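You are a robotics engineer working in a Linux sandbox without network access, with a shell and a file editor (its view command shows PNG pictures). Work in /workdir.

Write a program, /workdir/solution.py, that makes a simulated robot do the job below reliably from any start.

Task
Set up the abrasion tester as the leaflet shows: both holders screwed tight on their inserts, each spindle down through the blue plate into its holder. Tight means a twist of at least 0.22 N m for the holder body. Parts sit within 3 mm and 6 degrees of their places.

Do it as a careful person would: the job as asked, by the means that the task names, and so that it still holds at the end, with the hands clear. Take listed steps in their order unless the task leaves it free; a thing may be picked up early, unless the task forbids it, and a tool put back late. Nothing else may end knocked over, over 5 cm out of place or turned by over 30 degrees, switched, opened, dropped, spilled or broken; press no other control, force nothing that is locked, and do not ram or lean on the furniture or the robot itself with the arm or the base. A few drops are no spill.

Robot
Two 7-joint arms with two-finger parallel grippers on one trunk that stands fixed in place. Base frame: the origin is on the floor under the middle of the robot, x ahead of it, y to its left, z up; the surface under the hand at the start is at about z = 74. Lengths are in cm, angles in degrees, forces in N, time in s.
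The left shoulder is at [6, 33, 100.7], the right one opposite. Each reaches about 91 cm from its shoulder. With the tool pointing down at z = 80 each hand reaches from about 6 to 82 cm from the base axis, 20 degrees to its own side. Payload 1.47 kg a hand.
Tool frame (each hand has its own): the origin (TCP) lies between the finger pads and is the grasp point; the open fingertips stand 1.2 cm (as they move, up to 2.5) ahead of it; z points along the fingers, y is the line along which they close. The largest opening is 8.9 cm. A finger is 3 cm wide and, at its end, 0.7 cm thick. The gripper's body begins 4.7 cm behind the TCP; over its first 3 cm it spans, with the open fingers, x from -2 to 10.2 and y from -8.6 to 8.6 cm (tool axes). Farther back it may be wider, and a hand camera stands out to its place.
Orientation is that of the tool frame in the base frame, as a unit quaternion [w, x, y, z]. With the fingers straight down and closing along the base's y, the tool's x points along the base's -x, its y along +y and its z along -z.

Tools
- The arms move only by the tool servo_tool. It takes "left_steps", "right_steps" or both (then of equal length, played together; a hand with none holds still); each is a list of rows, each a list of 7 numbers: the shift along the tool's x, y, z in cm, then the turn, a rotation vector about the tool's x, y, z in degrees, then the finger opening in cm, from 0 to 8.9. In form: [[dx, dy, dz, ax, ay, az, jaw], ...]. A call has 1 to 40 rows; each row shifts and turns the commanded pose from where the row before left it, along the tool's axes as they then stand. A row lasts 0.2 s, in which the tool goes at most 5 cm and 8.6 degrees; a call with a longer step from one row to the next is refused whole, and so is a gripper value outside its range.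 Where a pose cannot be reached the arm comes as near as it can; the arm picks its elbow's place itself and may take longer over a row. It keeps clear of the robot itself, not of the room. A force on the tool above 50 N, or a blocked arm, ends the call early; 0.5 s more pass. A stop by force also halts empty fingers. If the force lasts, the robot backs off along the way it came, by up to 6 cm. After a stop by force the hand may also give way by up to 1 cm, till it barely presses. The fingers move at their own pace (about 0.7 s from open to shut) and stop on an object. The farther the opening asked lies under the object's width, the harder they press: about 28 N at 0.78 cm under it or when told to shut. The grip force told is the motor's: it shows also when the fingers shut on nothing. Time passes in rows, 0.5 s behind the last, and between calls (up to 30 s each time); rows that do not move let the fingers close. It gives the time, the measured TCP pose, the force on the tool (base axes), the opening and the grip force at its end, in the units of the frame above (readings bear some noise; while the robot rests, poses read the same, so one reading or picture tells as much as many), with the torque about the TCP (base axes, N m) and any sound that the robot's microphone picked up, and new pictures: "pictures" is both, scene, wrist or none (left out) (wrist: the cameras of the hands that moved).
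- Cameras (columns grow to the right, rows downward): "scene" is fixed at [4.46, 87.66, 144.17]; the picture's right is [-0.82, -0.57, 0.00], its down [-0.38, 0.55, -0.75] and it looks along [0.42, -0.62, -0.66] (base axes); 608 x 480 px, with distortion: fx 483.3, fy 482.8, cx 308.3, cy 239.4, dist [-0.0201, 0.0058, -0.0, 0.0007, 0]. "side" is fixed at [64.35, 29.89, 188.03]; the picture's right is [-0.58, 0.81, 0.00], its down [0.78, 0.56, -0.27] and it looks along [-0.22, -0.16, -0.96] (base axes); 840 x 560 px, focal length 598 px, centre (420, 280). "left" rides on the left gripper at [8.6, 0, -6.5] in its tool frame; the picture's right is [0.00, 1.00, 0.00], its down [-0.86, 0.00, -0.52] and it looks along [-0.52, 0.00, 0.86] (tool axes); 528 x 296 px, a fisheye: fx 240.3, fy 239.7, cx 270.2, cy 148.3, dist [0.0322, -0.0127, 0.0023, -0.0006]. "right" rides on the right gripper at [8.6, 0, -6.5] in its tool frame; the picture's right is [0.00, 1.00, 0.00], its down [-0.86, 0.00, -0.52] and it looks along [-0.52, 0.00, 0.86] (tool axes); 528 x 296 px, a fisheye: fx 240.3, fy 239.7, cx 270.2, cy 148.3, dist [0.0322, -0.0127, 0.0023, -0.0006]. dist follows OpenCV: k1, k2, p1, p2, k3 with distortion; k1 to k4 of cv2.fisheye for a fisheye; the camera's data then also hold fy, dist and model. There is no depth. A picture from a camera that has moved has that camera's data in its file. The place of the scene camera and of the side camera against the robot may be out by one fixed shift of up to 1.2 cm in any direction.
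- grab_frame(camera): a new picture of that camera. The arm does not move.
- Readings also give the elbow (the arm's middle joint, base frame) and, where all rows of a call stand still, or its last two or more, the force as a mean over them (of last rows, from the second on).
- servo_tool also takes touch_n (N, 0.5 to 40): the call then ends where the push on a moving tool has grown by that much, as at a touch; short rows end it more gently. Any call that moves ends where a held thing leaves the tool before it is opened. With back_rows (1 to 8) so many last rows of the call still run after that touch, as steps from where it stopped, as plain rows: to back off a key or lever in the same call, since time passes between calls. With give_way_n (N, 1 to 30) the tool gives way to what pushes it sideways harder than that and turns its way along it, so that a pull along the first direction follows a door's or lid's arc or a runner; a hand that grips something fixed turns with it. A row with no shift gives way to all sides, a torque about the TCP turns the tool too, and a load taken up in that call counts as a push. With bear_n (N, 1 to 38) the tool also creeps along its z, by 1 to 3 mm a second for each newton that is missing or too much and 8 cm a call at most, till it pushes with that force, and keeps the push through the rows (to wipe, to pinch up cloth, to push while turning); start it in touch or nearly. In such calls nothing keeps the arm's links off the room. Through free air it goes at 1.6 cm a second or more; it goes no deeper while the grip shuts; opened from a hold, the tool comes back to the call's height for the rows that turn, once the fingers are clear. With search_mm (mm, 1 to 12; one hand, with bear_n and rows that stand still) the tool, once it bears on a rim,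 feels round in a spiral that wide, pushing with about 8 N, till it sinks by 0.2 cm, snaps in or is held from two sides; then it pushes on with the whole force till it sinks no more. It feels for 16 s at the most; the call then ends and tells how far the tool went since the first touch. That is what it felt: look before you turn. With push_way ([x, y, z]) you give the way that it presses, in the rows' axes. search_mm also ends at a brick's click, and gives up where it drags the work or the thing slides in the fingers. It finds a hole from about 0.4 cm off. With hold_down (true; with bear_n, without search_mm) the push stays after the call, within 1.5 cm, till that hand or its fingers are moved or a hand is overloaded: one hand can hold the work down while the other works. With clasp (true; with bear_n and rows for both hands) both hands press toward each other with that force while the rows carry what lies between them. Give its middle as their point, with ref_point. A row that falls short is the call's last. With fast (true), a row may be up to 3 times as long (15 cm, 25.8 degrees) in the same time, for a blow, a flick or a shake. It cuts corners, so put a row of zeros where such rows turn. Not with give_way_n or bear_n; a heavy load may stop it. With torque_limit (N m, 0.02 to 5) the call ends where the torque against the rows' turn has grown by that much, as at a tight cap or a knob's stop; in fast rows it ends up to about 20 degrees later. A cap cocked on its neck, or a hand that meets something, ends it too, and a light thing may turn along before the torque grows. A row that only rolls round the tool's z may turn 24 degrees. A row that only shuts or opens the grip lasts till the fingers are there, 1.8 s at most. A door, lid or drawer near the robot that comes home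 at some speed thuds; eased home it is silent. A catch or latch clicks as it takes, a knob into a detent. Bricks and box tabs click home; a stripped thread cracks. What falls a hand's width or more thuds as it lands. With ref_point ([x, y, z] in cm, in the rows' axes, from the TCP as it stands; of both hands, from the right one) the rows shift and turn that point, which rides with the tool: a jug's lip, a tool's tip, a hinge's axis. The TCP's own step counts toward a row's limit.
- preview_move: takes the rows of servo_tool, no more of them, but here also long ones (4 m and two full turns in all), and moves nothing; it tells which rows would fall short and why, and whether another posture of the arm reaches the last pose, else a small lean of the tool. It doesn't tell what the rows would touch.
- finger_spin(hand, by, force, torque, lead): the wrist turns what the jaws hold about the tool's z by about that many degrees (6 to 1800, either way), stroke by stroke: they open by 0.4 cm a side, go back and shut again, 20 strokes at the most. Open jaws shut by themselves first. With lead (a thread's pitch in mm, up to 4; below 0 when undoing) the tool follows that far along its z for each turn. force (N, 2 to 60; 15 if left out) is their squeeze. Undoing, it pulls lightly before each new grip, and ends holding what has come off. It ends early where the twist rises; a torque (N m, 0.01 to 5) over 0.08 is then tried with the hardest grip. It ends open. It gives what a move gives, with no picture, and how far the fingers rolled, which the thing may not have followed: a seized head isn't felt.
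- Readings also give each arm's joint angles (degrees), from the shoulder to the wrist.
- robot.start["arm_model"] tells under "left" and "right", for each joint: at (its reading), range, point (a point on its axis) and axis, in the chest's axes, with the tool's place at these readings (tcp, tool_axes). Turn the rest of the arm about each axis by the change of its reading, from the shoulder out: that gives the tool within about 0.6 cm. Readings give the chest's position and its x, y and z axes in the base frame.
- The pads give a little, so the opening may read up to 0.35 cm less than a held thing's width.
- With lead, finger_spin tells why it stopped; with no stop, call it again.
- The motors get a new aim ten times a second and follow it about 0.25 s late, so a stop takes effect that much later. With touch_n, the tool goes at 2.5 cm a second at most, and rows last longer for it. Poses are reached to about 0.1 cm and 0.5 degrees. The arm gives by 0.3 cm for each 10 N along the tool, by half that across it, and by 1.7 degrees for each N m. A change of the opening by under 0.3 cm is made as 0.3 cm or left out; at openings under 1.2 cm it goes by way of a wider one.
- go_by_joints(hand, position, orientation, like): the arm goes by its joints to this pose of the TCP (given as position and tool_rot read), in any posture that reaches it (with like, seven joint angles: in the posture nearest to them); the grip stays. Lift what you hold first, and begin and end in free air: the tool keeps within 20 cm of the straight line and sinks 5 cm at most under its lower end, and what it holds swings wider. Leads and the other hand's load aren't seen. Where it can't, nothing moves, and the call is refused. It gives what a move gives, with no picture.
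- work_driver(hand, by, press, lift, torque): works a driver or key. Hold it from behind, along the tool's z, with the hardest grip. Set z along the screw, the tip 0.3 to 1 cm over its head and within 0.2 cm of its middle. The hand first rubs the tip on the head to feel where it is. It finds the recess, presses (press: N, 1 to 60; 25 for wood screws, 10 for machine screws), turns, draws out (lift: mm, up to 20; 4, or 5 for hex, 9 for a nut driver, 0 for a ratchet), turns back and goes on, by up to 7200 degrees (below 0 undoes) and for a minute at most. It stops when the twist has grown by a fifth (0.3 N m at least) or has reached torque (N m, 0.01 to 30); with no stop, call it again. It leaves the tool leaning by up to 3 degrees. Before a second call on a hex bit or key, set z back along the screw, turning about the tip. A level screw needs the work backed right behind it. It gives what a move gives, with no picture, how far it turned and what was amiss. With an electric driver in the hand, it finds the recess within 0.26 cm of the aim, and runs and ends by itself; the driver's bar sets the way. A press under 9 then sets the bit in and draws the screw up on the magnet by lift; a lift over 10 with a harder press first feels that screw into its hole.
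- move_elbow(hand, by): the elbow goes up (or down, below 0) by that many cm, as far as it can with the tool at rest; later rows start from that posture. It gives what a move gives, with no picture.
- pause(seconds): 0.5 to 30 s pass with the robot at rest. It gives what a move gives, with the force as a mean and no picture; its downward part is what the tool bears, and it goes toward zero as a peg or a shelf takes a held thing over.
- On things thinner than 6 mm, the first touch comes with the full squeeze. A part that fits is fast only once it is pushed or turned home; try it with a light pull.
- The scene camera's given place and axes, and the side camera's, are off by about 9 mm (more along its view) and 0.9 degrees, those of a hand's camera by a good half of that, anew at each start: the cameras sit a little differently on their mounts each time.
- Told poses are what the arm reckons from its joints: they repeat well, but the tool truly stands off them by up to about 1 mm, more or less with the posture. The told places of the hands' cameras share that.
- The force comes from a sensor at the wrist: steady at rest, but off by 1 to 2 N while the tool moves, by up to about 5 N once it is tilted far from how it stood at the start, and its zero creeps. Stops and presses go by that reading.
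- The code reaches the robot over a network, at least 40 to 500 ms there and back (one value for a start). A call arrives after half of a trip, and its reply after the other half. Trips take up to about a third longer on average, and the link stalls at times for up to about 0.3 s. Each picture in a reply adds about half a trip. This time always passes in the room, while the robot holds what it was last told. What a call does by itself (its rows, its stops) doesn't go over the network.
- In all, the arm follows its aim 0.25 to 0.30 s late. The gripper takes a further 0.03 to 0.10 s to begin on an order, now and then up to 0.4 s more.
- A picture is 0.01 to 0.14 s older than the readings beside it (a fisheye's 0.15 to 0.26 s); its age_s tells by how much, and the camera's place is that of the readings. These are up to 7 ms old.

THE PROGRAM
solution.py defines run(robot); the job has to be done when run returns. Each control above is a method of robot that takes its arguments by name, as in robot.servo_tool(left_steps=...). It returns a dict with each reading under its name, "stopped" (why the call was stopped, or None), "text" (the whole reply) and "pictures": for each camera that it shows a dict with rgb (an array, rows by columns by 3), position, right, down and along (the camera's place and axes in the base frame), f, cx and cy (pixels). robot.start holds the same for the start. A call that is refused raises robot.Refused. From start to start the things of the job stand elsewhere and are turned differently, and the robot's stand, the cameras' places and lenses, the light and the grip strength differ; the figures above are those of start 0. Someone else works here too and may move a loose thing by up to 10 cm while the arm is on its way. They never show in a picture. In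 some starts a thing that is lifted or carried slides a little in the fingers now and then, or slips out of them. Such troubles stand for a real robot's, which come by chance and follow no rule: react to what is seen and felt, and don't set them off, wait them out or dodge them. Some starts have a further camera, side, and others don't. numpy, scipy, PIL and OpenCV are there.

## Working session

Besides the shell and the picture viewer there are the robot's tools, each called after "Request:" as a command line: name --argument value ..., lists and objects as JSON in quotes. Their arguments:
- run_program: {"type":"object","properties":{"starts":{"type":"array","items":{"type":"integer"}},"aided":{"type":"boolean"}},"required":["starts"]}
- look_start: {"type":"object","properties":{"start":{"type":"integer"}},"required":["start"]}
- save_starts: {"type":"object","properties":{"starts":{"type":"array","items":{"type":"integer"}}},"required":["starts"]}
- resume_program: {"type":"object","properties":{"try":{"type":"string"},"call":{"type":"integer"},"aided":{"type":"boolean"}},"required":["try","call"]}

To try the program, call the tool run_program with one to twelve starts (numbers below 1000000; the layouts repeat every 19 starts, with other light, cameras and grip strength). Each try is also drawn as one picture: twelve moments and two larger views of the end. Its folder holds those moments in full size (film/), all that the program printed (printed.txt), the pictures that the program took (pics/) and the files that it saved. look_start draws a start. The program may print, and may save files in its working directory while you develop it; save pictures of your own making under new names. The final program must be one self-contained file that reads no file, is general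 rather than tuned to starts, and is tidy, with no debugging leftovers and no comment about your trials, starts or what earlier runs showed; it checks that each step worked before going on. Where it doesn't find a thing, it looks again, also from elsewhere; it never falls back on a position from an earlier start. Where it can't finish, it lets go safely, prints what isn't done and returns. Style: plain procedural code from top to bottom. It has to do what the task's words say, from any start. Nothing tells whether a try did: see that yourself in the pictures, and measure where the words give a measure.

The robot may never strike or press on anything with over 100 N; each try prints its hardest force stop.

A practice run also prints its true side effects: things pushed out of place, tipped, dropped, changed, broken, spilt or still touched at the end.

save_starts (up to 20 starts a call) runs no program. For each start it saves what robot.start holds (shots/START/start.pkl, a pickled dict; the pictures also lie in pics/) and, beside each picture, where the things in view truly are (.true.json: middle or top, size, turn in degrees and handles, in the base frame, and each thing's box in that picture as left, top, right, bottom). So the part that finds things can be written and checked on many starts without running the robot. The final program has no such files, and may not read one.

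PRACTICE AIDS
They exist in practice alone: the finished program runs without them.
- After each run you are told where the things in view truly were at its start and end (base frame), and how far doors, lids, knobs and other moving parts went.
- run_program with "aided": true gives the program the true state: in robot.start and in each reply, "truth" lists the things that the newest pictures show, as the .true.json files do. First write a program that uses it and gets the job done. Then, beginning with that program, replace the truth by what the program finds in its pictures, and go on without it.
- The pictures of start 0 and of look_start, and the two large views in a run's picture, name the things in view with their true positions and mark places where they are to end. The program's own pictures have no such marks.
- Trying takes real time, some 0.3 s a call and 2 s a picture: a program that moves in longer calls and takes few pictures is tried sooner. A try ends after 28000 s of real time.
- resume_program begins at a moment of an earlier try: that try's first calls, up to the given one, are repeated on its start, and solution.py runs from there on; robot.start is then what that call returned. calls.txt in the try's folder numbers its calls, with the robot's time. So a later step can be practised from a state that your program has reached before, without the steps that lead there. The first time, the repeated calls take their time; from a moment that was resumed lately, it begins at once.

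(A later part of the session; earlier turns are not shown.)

View /workdir/v/a.png

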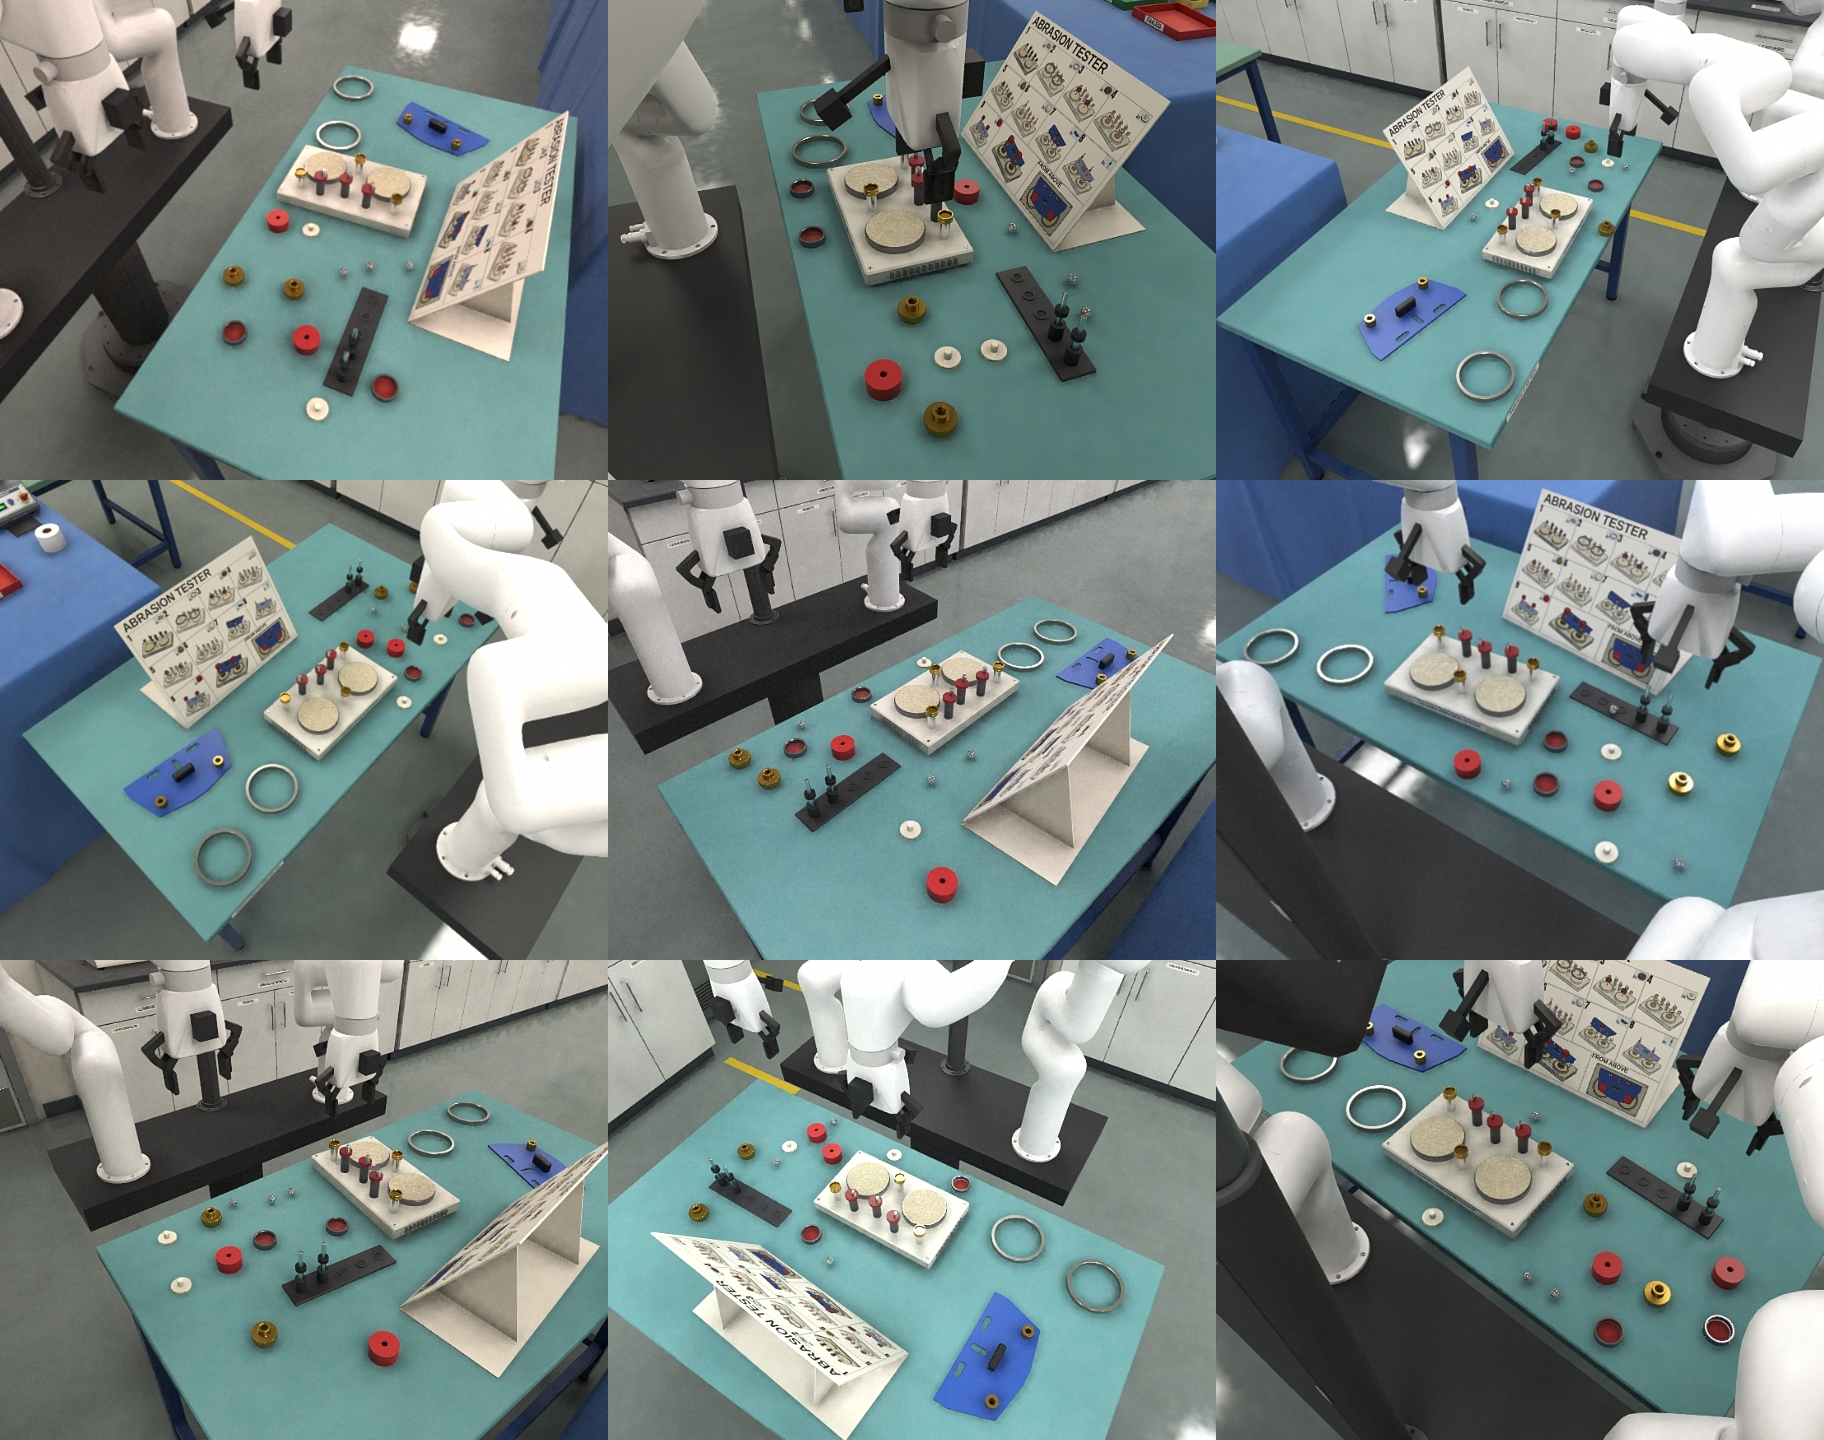

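```bash
cd /workdir; cat > cam.py <<'E'
import json,cv2,numpy as np
def load(path):
    p=json.load(open(path.replace('.png','.json')))
    p={k:(np.array(v) if isinstance(v,list) else v) for k,v in p.items()}
    p['rgb']=cv2.imread(path)[:,:,::-1].copy()
    return p
def project(p,P):
    P=np.asarray(P,float); d=P-p['position']
    x,y,z=d@p['right'],d@p['down'],d@p['along']
    fy=p.get('fy',p['f'])
    if p.get('model')=='fisheye':
        r=np.hypot(x,y)+1e-12; th=np.arctan2(r,z); k=p['dist']; t2=th*th
        s=th*(1+t2*(k[0]+t2*(k[1]+t2*(k[2]+t2*k[3]))))/r
        return np.stack([p['cx']+p['f']*s*x,p['cy']+fy*s*y],-1)
    x,y=x/z,y/z
    if p.get('model')=='radial':
        k1,k2,p1,p2,k3=p['dist']; r2=x*x+y*y; s=1+r2*(k1+r2*(k2+r2*k3))
        x,y=x*s+2*p1*x*y+p2*(r2+2*x*x),y*s+p1*(r2+2*y*y)+2*p2*x*y
    return np.stack([p['cx']+p['f']*x,p['cy']+fy*y],-1)
def ray(p,uv):
    uv=np.asarray(uv,float); fy=p.get('fy',p['f'])
    x=(uv[...,0]-p['cx'])/p['f']; y=(uv[...,1]-p['cy'])/fy
    if p.get('model')=='fisheye':
        rd=np.hypot(x,y)+1e-12; th=rd.copy(); k=p['dist']
        for _ in range(8):
            t2=th*th; th=rd/(1+t2*(k[0]+t2*(k[1]+t2*(k[2]+t2*k[3]))))
        x,y,z=np.sin(th)*x/rd,np.sin(th)*y/rd,np.cos(th)
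    else:
        if p.get('model')=='radial':
            k1,k2,p1,p2,k3=p['dist']; x0,y0=x,y
            for _ in range(6):
                r2=x*x+y*y; s=1+r2*(k1+r2*(k2+r2*k3))
                x,y=(x0-2*p1*x*y-p2*(r2+2*x*x))/s,(y0-p1*(r2+2*y*y)-2*p2*x*y)/s
        z=np.ones_like(x)
    d=x[...,None]*p['right']+y[...,None]*p['down']+z[...,None]*p['along']
    return d/np.linalg.norm(d,axis=-1,keepdims=True)
def onplane(p,uv,z):
    d=ray(p,uv); t=(z-p['position'][2])/d[...,2]
    return p['position']+d*t[...,None]
def tri(ps,uvs):
    A=np.zeros((3,3));b=np.zeros(3)
    for p,uv in zip(ps,uvs):
        d=ray(p,np.array(uv,float)); M=np.eye(3)-np.outer(d,d); A+=M; b+=M@p['position']
    return np.linalg.solve(A,b)
def ortho(p,c,z,half,ppc):
    n=int(2*half*ppc); a=(np.arange(n)-n/2+.5)/ppc
    X=c[0]-a[:,None]+0*a[None]; Y=c[1]-a[None]+0*a[:,None]
    uv=project(p,np.stack([X,Y,np.full_like(X,z)],-1)).astype(np.float32)
    return cv2.remap(p['rgb'],uv[...,0],uv[...,1],cv2.INTER_CUBIC)
E
python3 -c "
from cam import *
a=load('shots/0/pics/000_scene.png');b=load('shots/0/pics/000_side.png')
f=lambda u,v:(100+u/3.2,20+v/3.2); g=lambda u,v:(50+u/2.4,150+v/2.4)
print(tri([a,b],[f(330,628),g(824,868)]),tri([a,b],[f(598,372),g(345,613)]),tri([a,b],[f(430,48),g(40,816)]))
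"
cat > lib0.py <<'E'
import numpy as np, pickle
from scipy.spatial.transform import Rotation as Rot
DOWN=Rot.from_quat([0,1,0,0])
def rot(yaw=0,pitch=0,roll=0):
    return Rot.from_euler('z',yaw,degrees=True)*Rot.from_euler('y',-pitch,degrees=True)*Rot.from_euler('x',roll,degrees=True)*DOWN
class Bot:
    def __init__(s,robot): s.r=robot; s.last=robot.start; s.jaw={h:min(8.9,robot.start[h+'_finger_gap']) for h in('left','right')}
    def pose(s,h):
        q=s.last[h+'_tool_rot']; return np.array(s.last[h+'_position']),Rot.from_quat([q[1],q[2],q[3],q[0]])
    def rows(s,h,p,R=None,jaw=None,step=4.5,turn=8,n=1):
        p0,R0=s.pose(h); p=np.array(p,float); R=R0 if R is None else R
        if jaw is not None: s.jaw[h]=jaw
        rv=(R0.inv()*R).as_rotvec(degrees=True)
        n=int(max(n,np.ceil(np.linalg.norm(p-p0)/step),np.ceil(np.linalg.norm(rv)/turn)))
        rows=[]
        for i in range(n):
            Ri=R0*Rot.from_rotvec(rv*i/n,degrees=True)
            rows.append([*map(float,Ri.inv().apply((p-p0)/n)),*map(float,rv/n),s.jaw[h]])
        return rows
    def move(s,h,p,R=None,jaw=None,step=4.5,turn=8,n=1,still=0,**k):
        rows=s.rows(h,p,R,jaw,step,turn,n)+[[0,0,0,0,0,0,s.jaw[h]]]*still
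        while rows:
            s.last=s.r.servo_tool(**{h+'_steps':rows[:40]},**k); rows=rows[40:]
            if s.last['stopped']: break
        L=s.last
        print(h,np.round(p,2),'->',L[h+'_position'],'F',L[h+'_wrist_force'],'gap',L[h+'_finger_gap'],L[h+'_grasp_force'],L['stopped'],'t',L['time'])
        return L
    def camat(s,h,c,R,**k):
        return s.move(h,np.array(c)-R.apply([8.6,0,-6.5]),R,**k)
    def shot(s,h):
        return s.r.grab_frame(camera=h)['pictures'][h]
E
```

```text
[74.74492605 31.17694276 74.43835084] [ 81.60959214 -10.34930395  73.3815357 ] [ 96.24366949  -7.93177613 100.10937568]
```

```bash
cd /workdir; cat > solution.py <<'E'
import sys,os
print(os.getcwd(),sys.path, os.listdir('.'))
sys.path.insert(0,'/workdir')
from lib0 import *
def run(robot):
    b=Bot(robot)
    # leaflet corners
    o=np.array([75.2,31.2,74.2]); u=np.array([6.9,-41.5,0]); v=np.array([14.6,2.4,26.3])
    n=np.cross(u,v); n/=np.linalg.norm(n)
    print(n)
    R=rot(9,29)
    b.move('right',[43,-35,105])
    for a,c,d in [(.5,.5,30),(.25,.65,19),(.25,.35,19),(.5,.65,19),(.5,.35,19),(.75,.65,19),(.75,.35,19)]:
        L=b.camat('left',o+a*u+c*v+n*d,R,still=2,pictures='wrist')
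    print(L['text'])
    print(L.keys())
E
```

```text
(no output)
```

Request:
run_program --starts '[0]'

```text
start 0: the program ran to its end; ended at 15 s after 8 calls; force stops 0; side effects: none; picture: runs/002_start0/film.png
truly, at the start (base frame, cm): abrasion tester base middle [54.7, 18.5, 79.4], turned -176.0 degrees; guide plate middle [64.1, 45.0, 75.6], turned -96.0 degrees; steel ball middle [58.1, 1.4, 74.9], turned 122.0 degrees; steel ball middle [46.3, -20.2, 74.9], turned -3.0 degrees; steel ball middle [46.8, -24.1, 74.9], turned -76.0 degrees; clamp ring middle [43.1, 41.0, 74.7], turned 9.0 degrees; specimen cup middle [49.3, 0.4, 74.7], turned 82.0 degrees; pressing insert middle [40.1, 3.1, 74.9], turned -174.0 degrees; spindle middle [68.4, -17.7, 79.4], turned -89.0 degrees; loading weight middle [58.7, -7.5, 75.3], turned 131.0 degrees; clamp ring middle [46.0, 59.9, 74.7], turned -123.0 degrees; specimen cup middle [49.6, -7.8, 74.7], turned 16.0 degrees; pressing insert middle [65.5, 3.7, 74.9], turned -72.0 degrees; spindle middle [68.5, -22.3, 79.4], turned -89.0 degrees; loading weight middle [38.0, -5.9, 75.3], turned 62.0 degrees; holder body middle [39.2, -24.9, 75.6], turned 97.0 degrees
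truly, at the end (base frame, cm): abrasion tester base middle [54.7, 18.5, 79.4], turned -176.0 degrees; guide plate middle [64.1, 45.0, 75.6], turned -96.0 degrees; steel ball middle [58.1, 1.4, 74.9], turned 122.0 degrees; steel ball middle [46.3, -20.2, 74.9], turned -3.0 degrees; steel ball middle [46.8, -24.1, 74.9], turned -76.0 degrees; clamp ring middle [43.1, 41.0, 74.7], turned 9.0 degrees; specimen cup middle [49.3, 0.4, 74.7], turned 82.0 degrees; pressing insert middle [40.1, 3.1, 74.9], turned -174.0 degrees; spindle middle [68.4, -17.7, 79.4], turned -89.0 degrees; loading weight middle [58.7, -7.5, 75.3], turned 131.0 degrees; clamp ring middle [46.0, 59.9, 74.7], turned -123.0 degrees; specimen cup middle [49.6, -7.8, 74.7], turned 16.0 degrees; pressing insert middle [65.5, 3.7, 74.9], turned -72.0 degrees; spindle middle [68.5, -22.3, 79.4], turned -89.0 degrees; loading weight middle [38.0, -5.9, 75.3], turned 62.0 degrees; holder body middle [39.2, -24.9, 75.6], turned 97.0 degrees
[-0.85974242 -0.14294513  0.49031588]
right [ 43 -35 105] -> [42.96, -34.98, 105.01] F [-0.4, 0.1, 0.0] gap 8.88 0.2 None t 1.7
left [ 70.7    9.03 100.54] -> [70.67, 9.0, 100.53] F [-0.2, 0.0, 0.3] gap 8.88 0.1 None t 4.6
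left [80.62 21.34 99.1 ] -> [80.69, 21.33, 99.1] F [-0.1, -0.3, 0.2] gap 8.88 0.1 None t 6.6
left [76.24 20.62 91.21] -> [76.25, 20.61, 91.2] F [0.0, -0.3, 0.3] gap 8.88 0.2 None t 8.4
left [82.35 10.96 99.1 ] -> [82.32, 11.0, 99.04] F [0.2, -0.1, 0.4] gap 8.88 0.1 None t 10.4
left [77.97 10.24 91.21] -> [77.95, 10.24, 91.24] F [0.1, -0.2, 0.4] gap 8.88 0.1 None t 12.0
left [84.07  0.59 99.1 ] -> [81.5, 4.63, 95.69] F [0.1, -0.2, 0.2] gap 8.88 0.0 None t 13.6
left [79.69 -0.13 91.21] -> [79.62, -0.14, 91.35] F [0.1, -0.4, 0.3] gap 8.88 0.0 None t 15.2
time: 15.2
left_position: [79.62, -0.14, 91.35]
left_tool_rot: [0.249, -0.075, 0.965, 0.016]
left_wrist_force: [0.1, -0.4, 0.3]
left_mean force: [0.27, -0.58, 0.12]
left_torque: [0.06, 0.03, 0.03]
left_finger_gap: 8.88
left_grasp_force: 0.0
left_joint angles: [34.0, 66.9, -19.2, 32.8, 0.3, 58.0, -141.3]
left_elbow: [30.9, 18.28, 107.61]
right_position: [43.0, -34.97, 104.98]
right_tool_rot: [0.0, 0.0, 1.0, 0.0]
right_wrist_force: [0.1, -0.1, 0.1]
right_mean force: [0.09, -0.02, 0.0]
right_torque: [0.03, 0.02, 0.0]
right_finger_gap: 8.88
right_grasp_force: 0.1
right_joint angles: [67.0, -40.6, -51.1, 122.4, -30.5, 86.4, -154.1]
right_elbow: [3.31, -49.8, 125.1]
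left joints allow a turn about the tool's z of: [40.0, -320.0]
chest position: [0.0, -0.01, 100.7]
chest axes: [[1.0, 0.0, 0.0], [0.0, 1.0, 0.0], [0.0, 0.0, 1.0]]
dict_keys(['stopped', 'text', 'time', 'left_position', 'left_tool_rot', 'left_wrist_force', 'left_mean force', 'left_torque', 'left_finger_gap', 'left_grasp_force', 'left_joint angles', 'left_elbow', 'right_position', 'right_tool_rot', 'right_wrist_force', 'right_mean force', 'right_torque', 'right_finger_gap', 'right_grasp_force', 'right_joint angles', 'right_elbow', "left joints allow a turn about the tool's z of", 'chest position', 'chest axes', 'pictures'])
```

```bash
cd /workdir; ls runs/002_start0 runs/002_start0/*/; cat runs/002_start0/calls.txt | cut -c1-200; cat > mont.py <<'E'
import sys,cv2,numpy as np
# mont.py out scale cols [crop=x0,y0,x1,y1] files
out,sc,cols=sys.argv[1],float(sys.argv[2]),int(sys.argv[3]); fs=sys.argv[4:]; crop=None
if fs[0].startswith('crop='): crop=list(map(int,fs[0][5:].split(','))); fs=fs[1:]
ims=[]
for f in fs:
    im=cv2.imread(f)
    if crop: im=im[crop[1]:crop[3],crop[0]:crop[2]]
    im=cv2.resize(im,None,fx=sc,fy=sc,interpolation=cv2.INTER_CUBIC if sc>1 else cv2.INTER_AREA)
    cv2.putText(im,f.split('/')[-1][:-4],(3,13),0,.45,(0,255,255),1); ims.append(im)
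h=max(i.shape[0] for i in ims);w=max(i.shape[1] for i in ims)
ims=[cv2.copyMakeBorder(i,0,h-i.shape[0],0,w-i.shape[1],0) for i in ims]
while len(ims)%cols: ims.append(ims[0]*0)
cv2.imwrite(out,np.vstack([np.hstack(ims[i:i+cols]) for i in range(0,len(ims),cols)]))
E
python3 mont.py v/a.png 2.2 2 crop=60,0,480,260 $(ls runs/002_start0/pics/*left.png | tail -7 | grep -v 007_)
```

```text
runs/002_start0:
calls.txt
film
film.png
pics
printed.txt
solution.py

runs/002_start0/film/:
00_0s.png
01_0s.png
02_7s.png
03_7s.png
04_7s.png
05_7s.png
06_12s.png
07_12s.png
08_12s.png
09_12s.png
10_15s.png
11_15s.png

runs/002_start0/pics/:
000_left.json
000_left.png
000_right.json
000_right.png
000_scene.json
000_scene.png
000_side.json
000_side.png
002_left.json
002_left.png
003_left.json
003_left.png
005_left.json
005_left.png
006_left.json
006_left.png
007_left.json
007_left.png
009_left.json
009_left.png
010_left.json
010_left.png
1 1.7 s servo_tool
2 4.6 s servo_tool
3 6.6 s servo_tool
4 8.4 s servo_tool
5 10.4 s servo_tool
6 12.0 s servo_tool
7 13.6 s servo_tool
8 15.2 s servo_tool
```

View /workdir/v/a.png

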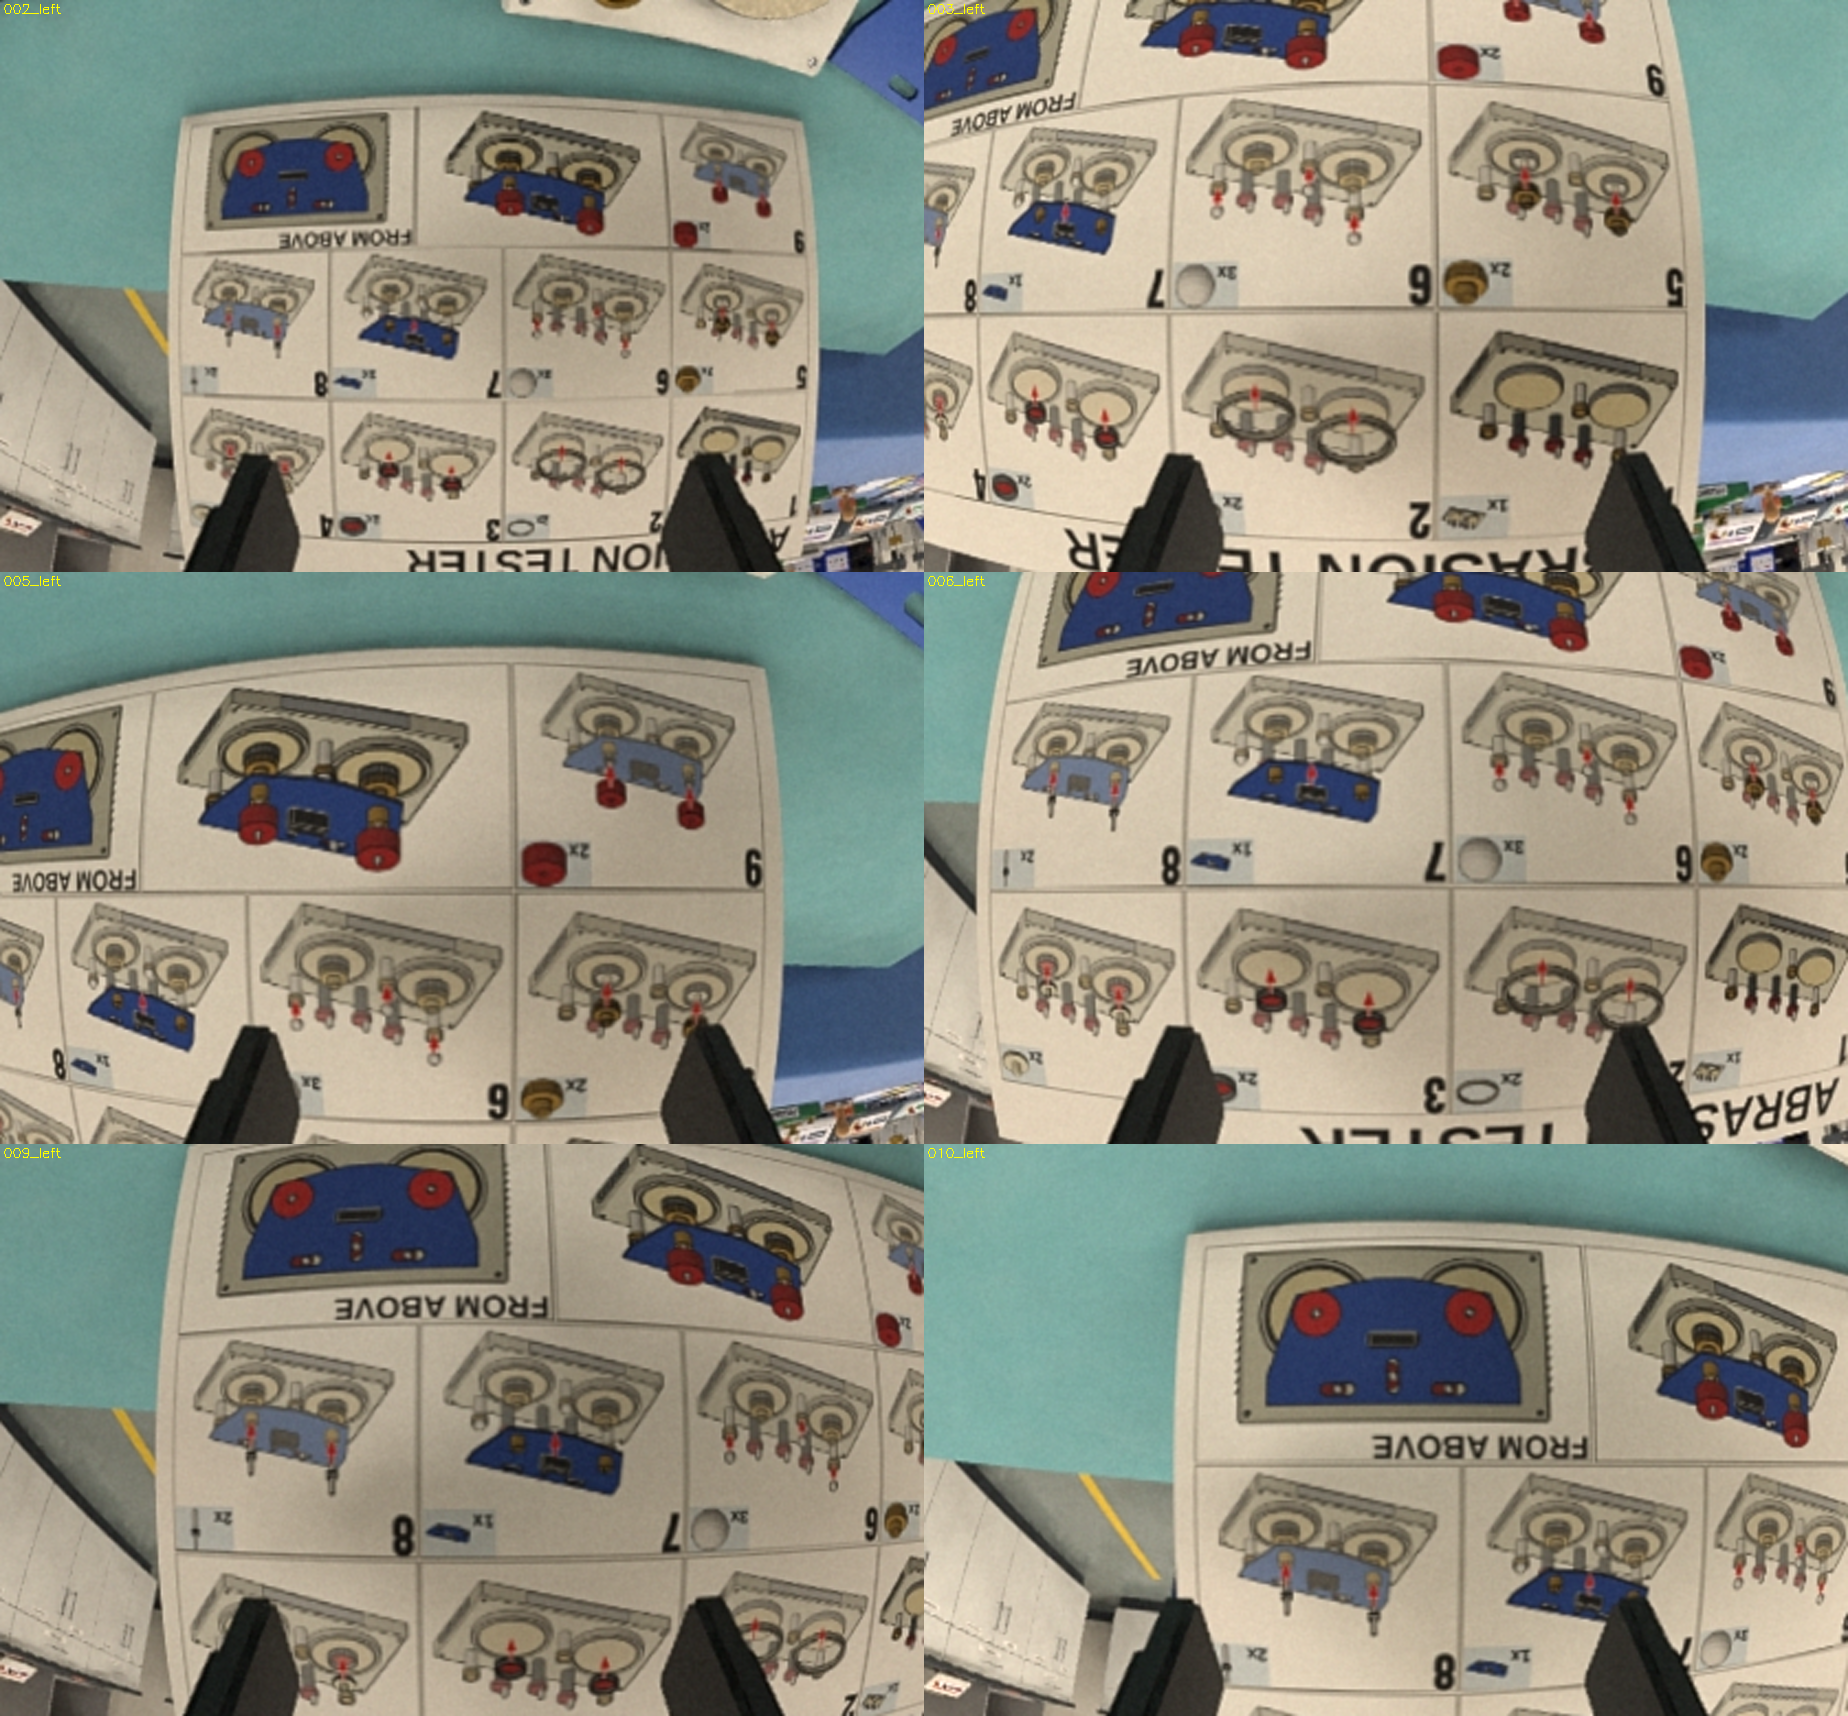

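```bash
cd /workdir; cat > solution.py <<'E'
import sys,os
sys.path.insert(0,'/workdir')
from lib0 import *
def run(robot):
    b=Bot(robot)
    print(robot.start.get('truth'))
    def look(h,target,yaw,pitch,d):
        R=rot(yaw,pitch); along=R.apply([-.52,0,.86])
        L=b.camat(h,np.array(target)-along*d,R,still=2,pictures='wrist')
        print('   ',L[h+'_joint angles'],L.get(h+" joints allow a turn about the tool's z of"))
    b.move('right',[43,-35,105])
    for yaw,pitch,d in [(0,-31,32),(0,0,30),(-45,0,28),(-90,0,28),(-90,25,26),(-90,-31,28),(-135,0,28),(-90,0,28),(-45,0,28),(0,0,30),(30,0,30)]:
        look('left',[54.7,18.5,79],yaw,pitch,d)
    b.move('left',[45,45,105],rot(0))
    for yaw,pitch,d in [(0,-31,26),(0,0,22),(-45,0,22),(0,30,20)]:
        look('left',[64.1,45,75],yaw,pitch,d)
    look('left',[43.1,41,75],0,0,17)
    look('left',[43.1,41,75],0,-31,17)
    b.move('left',[45,45,105],rot(0))
    for t in [(49.6,-7.8,75),(39.2,-24.9,76),(38,-5.9,76),(40.1,3.1,75),(46.3,-20.2,75)]:
        b.move('right',[t[0],t[1],95],rot(0))
        look('right',t,0,0,15)
        look('right',t,0,-31,16)
    b.move('right',[55,-20,95],rot(0))
    look('right',[68.4,-20,80],0,0,18)
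    look('right',[68.4,-20,80],0,40,17)
    b.move('right',[55,-20,95],rot(0))
    print(b.last.get('truth'))
E
```

```text
(no output)
```

Request:
run_program --starts '[0]' --aided true

```text
start 0: the program ran to its end; ended at 78 s after 39 calls; force stops 0; side effects: none; picture: runs/003_start0/film.png
truly, at the start (base frame, cm): abrasion tester base middle [54.7, 18.5, 79.4], turned -176.0 degrees; guide plate middle [64.1, 45.0, 75.6], turned -96.0 degrees; steel ball middle [58.1, 1.4, 74.9], turned 122.0 degrees; steel ball middle [46.3, -20.2, 74.9], turned -3.0 degrees; steel ball middle [46.8, -24.1, 74.9], turned -76.0 degrees; clamp ring middle [43.1, 41.0, 74.7], turned 9.0 degrees; specimen cup middle [49.3, 0.4, 74.7], turned 82.0 degrees; pressing insert middle [40.1, 3.1, 74.9], turned -174.0 degrees; spindle middle [68.4, -17.7, 79.4], turned -89.0 degrees; loading weight middle [58.7, -7.5, 75.3], turned 131.0 degrees; clamp ring middle [46.0, 59.9, 74.7], turned -123.0 degrees; specimen cup middle [49.6, -7.8, 74.7], turned 16.0 degrees; pressing insert middle [65.5, 3.7, 74.9], turned -72.0 degrees; spindle middle [68.5, -22.3, 79.4], turned -89.0 degrees; loading weight middle [38.0, -5.9, 75.3], turned 62.0 degrees; holder body middle [39.2, -24.9, 75.6], turned 97.0 degrees
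truly, at the end (base frame, cm): abrasion tester base middle [54.7, 18.5, 79.4], turned -176.0 degrees; guide plate middle [64.1, 45.0, 75.6], turned -96.0 degrees; steel ball middle [58.1, 1.4, 74.9], turned 122.0 degrees; steel ball middle [46.3, -20.2, 74.9], turned -3.0 degrees; steel ball middle [46.8, -24.1, 74.9], turned -76.0 degrees; clamp ring middle [43.1, 41.0, 74.7], turned 9.0 degrees; specimen cup middle [49.3, 0.4, 74.7], turned 82.0 degrees; pressing insert middle [40.1, 3.1, 74.9], turned -174.0 degrees; spindle middle [68.4, -17.7, 79.4], turned -89.0 degrees; loading weight middle [58.7, -7.5, 75.3], turned 131.0 degrees; clamp ring middle [46.0, 59.9, 74.7], turned -123.0 degrees; specimen cup middle [55.9, -2.3, 74.7], turned 15.0 degrees; pressing insert middle [65.5, 3.7, 74.9], turned -72.0 degrees; spindle middle [68.5, -22.3, 79.4], turned -89.0 degrees; loading weight middle [38.0, -5.9, 75.3], turned 62.0 degrees; holder body middle [39.2, -24.9, 75.6], turned 97.0 degrees
.2, -0.3] gap 8.88 0.1 None t 72.7
    [12.2, 35.1, -0.4, 80.8, 0.2, 64.0, -168.2] [360.0, -10.0]
right [ 63.   -20.    86.07] -> [63.05, -19.99, 86.08] F [0.3, -0.2, 0.9] gap 8.88 0.2 None t 75.1
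    [50.8, 23.1, -43.5, 130.8, -37.1, -9.6, -125.7] [360.0, -90.0]
right [ 55 -20  95] -> [55.02, -20.08, 94.95] F [0.0, 0.1, 0.1] gap 8.88 0.0 None t 77.9
[{'name': 'abrasion tester base', 'centre': [54.7, 18.5, 79.4], 'size': [31.6, 18.6, 10.8], 'yaw': -176.0, 'tilt': 0, 'foot_top_z': [74.0, 84.8]}, {'name': 'guide plate', 'centre': [64.1, 45.0, 75.6], 'size': [25.6, 13.2, 3.2], 'yaw': -96.0, 'tilt': 0, 'foot_top_z': [74.0, 77.2]}, {'name': 'steel ball', 'centre': [58.1, 1.4, 74.9], 'size': [1.9, 1.9, 1.9], 'yaw': 122.0, 'tilt': 0, 'foot_top_z': [74.0, 75.9]}, {'name': 'steel ball', 'centre': [46.3, -20.2, 74.9], 'size': [1.9, 1.9, 1.9], 'yaw': -3.0, 'tilt': 0, 'foot_top_z': [74.0, 75.9]}, {'name': 'steel ball', 'centre': [46.8, -24.1, 74.9], 'size': [1.9, 1.9, 1.9], 'yaw': -76.0, 'tilt': 0, 'foot_top_z': [74.0, 75.9]}, {'name': 'clamp ring', 'centre': [43.1, 41.0, 74.7], 'size': [12.0, 12.0, 1.4], 'yaw': 9.0, 'tilt': 0, 'foot_top_z': [74.0, 75.4]}, {'name': 'specimen cup', 'centre': [49.3, 0.4, 74.7], 'size': [4.8, 4.8, 1.4], 'yaw': 82.0, 'tilt': 0, 'foot_top_z': [74.0, 75.4]}, {'name': 'pressing insert', 'centre': [40.1, 3.1, 74.9], 'size': [3.8, 3.8, 1.9], 'yaw': -174.0, 'tilt': 0, 'foot_top_z': [74.0, 75.9]}, {'name': 'spindle', 'centre': [68.4, -17.7, 79.4], 'size': [2.0, 2.0, 9.6], 'yaw': -89.0, 'tilt': 0, 'foot_top_z': [74.6, 84.2]}, {'name': 'loading weight', 'centre': [58.7, -7.5, 75.3], 'size': [5.0, 5.0, 2.7], 'yaw': 131.0, 'tilt': 0, 'foot_top_z': [74.0, 76.7]}, {'name': 'clamp ring', 'centre': [46.0, 59.9, 74.7], 'size': [12.0, 12.0, 1.4], 'yaw': -123.0, 'tilt': 0, 'foot_top_z': [74.0, 75.4]}, {'name': 'specimen cup', 'centre': [55.9, -2.3, 74.7], 'size': [4.8, 4.8, 1.4], 'yaw': 15.0, 'tilt': 0, 'foot_top_z': [74.0, 75.4]}, {'name': 'pressing insert', 'centre':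 [65.5, 3.7, 74.9], 'size': [3.8, 3.8, 1.9], 'yaw': -72.0, 'tilt': 0, 'foot_top_z': [74.0, 75.9]}, {'name': 'spindle', 'centre': [68.5, -22.3, 79.4], 'size': [2.0, 2.0, 9.6], 'yaw': -89.0, 'tilt': 0, 'foot_top_z': [74.6, 84.2]}, {'name': 'loading weight', 'centre': [38.0, -5.9, 75.3], 'size': [5.0, 5.0, 2.7], 'yaw': 62.0, 'tilt': 0, 'foot_top_z': [74.0, 76.7]}, {'name': 'holder body', 'centre': [39.2, -24.9, 75.6], 'size': [4.4, 4.4, 3.3], 'yaw': 97.0, 'tilt': 0, 'foot_top_z': [74.0, 77.3]}]
```

```bash
cd /workdir; head -c 6000 runs/003_start0/printed.txt | tail -n +2 | cut -c1-130 | head -40; F=$(ls runs/003_start0/pics/*left.png | tail -n +2); python3 mont.py v/a.png 1.2 3 $F; F=$(ls runs/003_start0/pics/*right.png | tail -n +2); python3 mont.py v/b.png 2 3 crop=120,30,420,260 $F
```

```text
right [ 43 -35 105] -> [42.96, -34.97, 104.95] F [-0.1, 0.4, 0.0] gap 8.88 0.2 None t 1.7
left [ 58.63  18.5  101.16] -> [58.1, 18.57, 101.23] F [-0.2, 0.1, -0.4] gap 8.88 0.0 None t 3.9
    [15.7, 56.3, -15.9, 24.2, 19.4, 130.3, -167.9] [10.0, -350.0]
left [47.7 18.5 98.3] -> [47.69, 18.35, 98.3] F [0.0, 0.1, 0.0] gap 8.88 0.1 None t 6.2
    [27.3, -5.8, -7.7, 120.6, -0.7, 65.3, -160.4] [10.0, -330.0]
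left [50.49 22.71 96.58] -> [50.49, 22.79, 96.62] F [0.0, -0.1, 0.0] gap 8.88 0.1 None t 10.6
    [120.1, -73.0, -68.4, 113.8, -65.2, 101.5, -165.2] [10.0, -360.0]
left [54.7  24.46 96.58] -> [51.87, 23.33, 96.56] F [0.0, 0.4, 0.1] gap 8.88 0.1 None t 12.1
    [136.4, -99.6, -51.3, 109.9, -86.5, 129.3, -175.4] [0.0, -350.0]
left [54.7  29.66 91.29] -> [51.87, 23.3, 96.59] F [0.3, 0.1, 0.1] gap 8.88 0.0 None t 13.1
    [136.6, -99.5, -51.4, 109.6, -86.3, 129.4, -175.4] [0.0, -350.0]
left [54.7  14.55 97.14] -> [51.91, 23.25, 96.55] F [0.1, -0.1, 0.2] gap 8.88 0.0 None t 14.1
    [139.7, -103.1, -47.9, 109.6, -89.7, 133.7, -175.2] [0.0, -350.0]
left [58.91 22.71 96.58] -> [51.91, 23.25, 96.56] F [0.0, 0.1, -0.1] gap 8.88 0.0 None t 15.0
    [139.7, -103.0, -47.9, 109.6, -89.7, 133.7, -175.2] [0.0, -350.0]
left [54.7  24.46 96.58] -> [51.83, 23.14, 96.54] F [-0.2, 0.0, -0.2] gap 8.88 0.0 None t 16.1
    [139.9, -102.7, -48.1, 109.3, -89.4, 134.0, -175.5] [0.0, -350.0]
left [50.49 22.71 96.58] -> [50.46, 22.68, 96.62] F [-0.2, 0.0, 0.1] gap 8.88 0.0 None t 17.6
    [136.6, -100.4, -50.7, 112.1, -85.2, 130.2, -158.0] [10.0, -340.0]
left [47.7 18.5 98.3] -> [47.68, 18.58, 98.29] F [0.1, 0.0, 0.0] gap 8.88 0.1 None t 20.0
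    [140.1, -96.7, -50.9, 112.9, -79.7, 128.5, -106.0] [70.0, -290.0]
left [48.64 15.   98.3 ] -> [48.63, 15.01, 98.33] F [-0.2, -0.1, 0.0] gap 8.88 0.3 None t 22.0
    [144.3, -93.0, -53.9, 108.6, -80.0, 125.1, -74.9] [100.0, -290.0]
left [ 45  45 105] -> [44.97, 45.01, 104.94] F [-0.3, -0.2, 0.3] gap 8.88 0.1 None t 24.2
left [68.05 45.   91.13] -> [63.36, 44.99, 93.88] F [-0.2, 0.5, -0.1] gap 8.88 0.0 None t 26.6
    [157.4, -77.8, -65.4, 25.5, -105.6, 136.3, -176.4] [0.0, -350.0]
left [61.26 45.   87.42] -> [61.32, 45.05, 87.4] F [-0.3, 0.0, 0.0] gap 8.88 0.0 None t 28.6
    [116.6, -98.7, -65.4, 95.7, -97.2, 115.1, -151.5] [20.0, -330.0]
left [62.09 47.01 87.42] -> [61.64, 46.03, 87.42] F [-0.2, 0.1, 0.6] gap 8.88 0.0 None t 30.2
    [113.7, -91.1, -72.4, 94.1, -89.9, 107.5, -175.6] [0.0, -350.0]
left [57.19 45.   83.37] -> [57.19, 44.95, 83.32] F [0.0, -0.1, 0.4] gap 8.88 0.0 None t 32.4
    [82.2, -95.9, -86.5, 133.1, -109.6, 72.1, -142.9] [30.0, -320.0]
left [42.86 41.   83.12] -> [42.91, 41.13, 83.12] F [0.1, -0.1, 0.1] gap 8.88 0.0 None t 34.4
    [80.9, -86.8, -78.5, 139.3, -79.3, 94.9, -139.1] [30.0, -360.0]
left [47.08 41.   82.08] -> [47.11, 40.95, 82.07] F [0.1, 0.2, -0.4] gap 8.88 0.0 None t 36.4
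    [112.1, -79.3, -90.0, 100.9, -61.5, 113.8, -143.8] [30.0, -350.0]
left [ 45  45 105] -> [44.88, 45.0, 105.09] F [0.1, 0.0, 0.2] gap 8.88 0.0 None t 38.4
right [49.6 -7.8 95. ] -> [49.59, -7.82, 95.02] F [-0.2, 0.1, 0.0] gap 8.88 0.0 None t 41.3
right [50.4 -7.8 81.4] -> [50.43, -7.72, 81.47] F [0.0, 0.1, -0.1] gap 8.88 0.2 None t 43.9
    [73.0, 28.0, -46.2, 117.1, 27.9, 46.3, -169.7] [360.0, -10.0]
```

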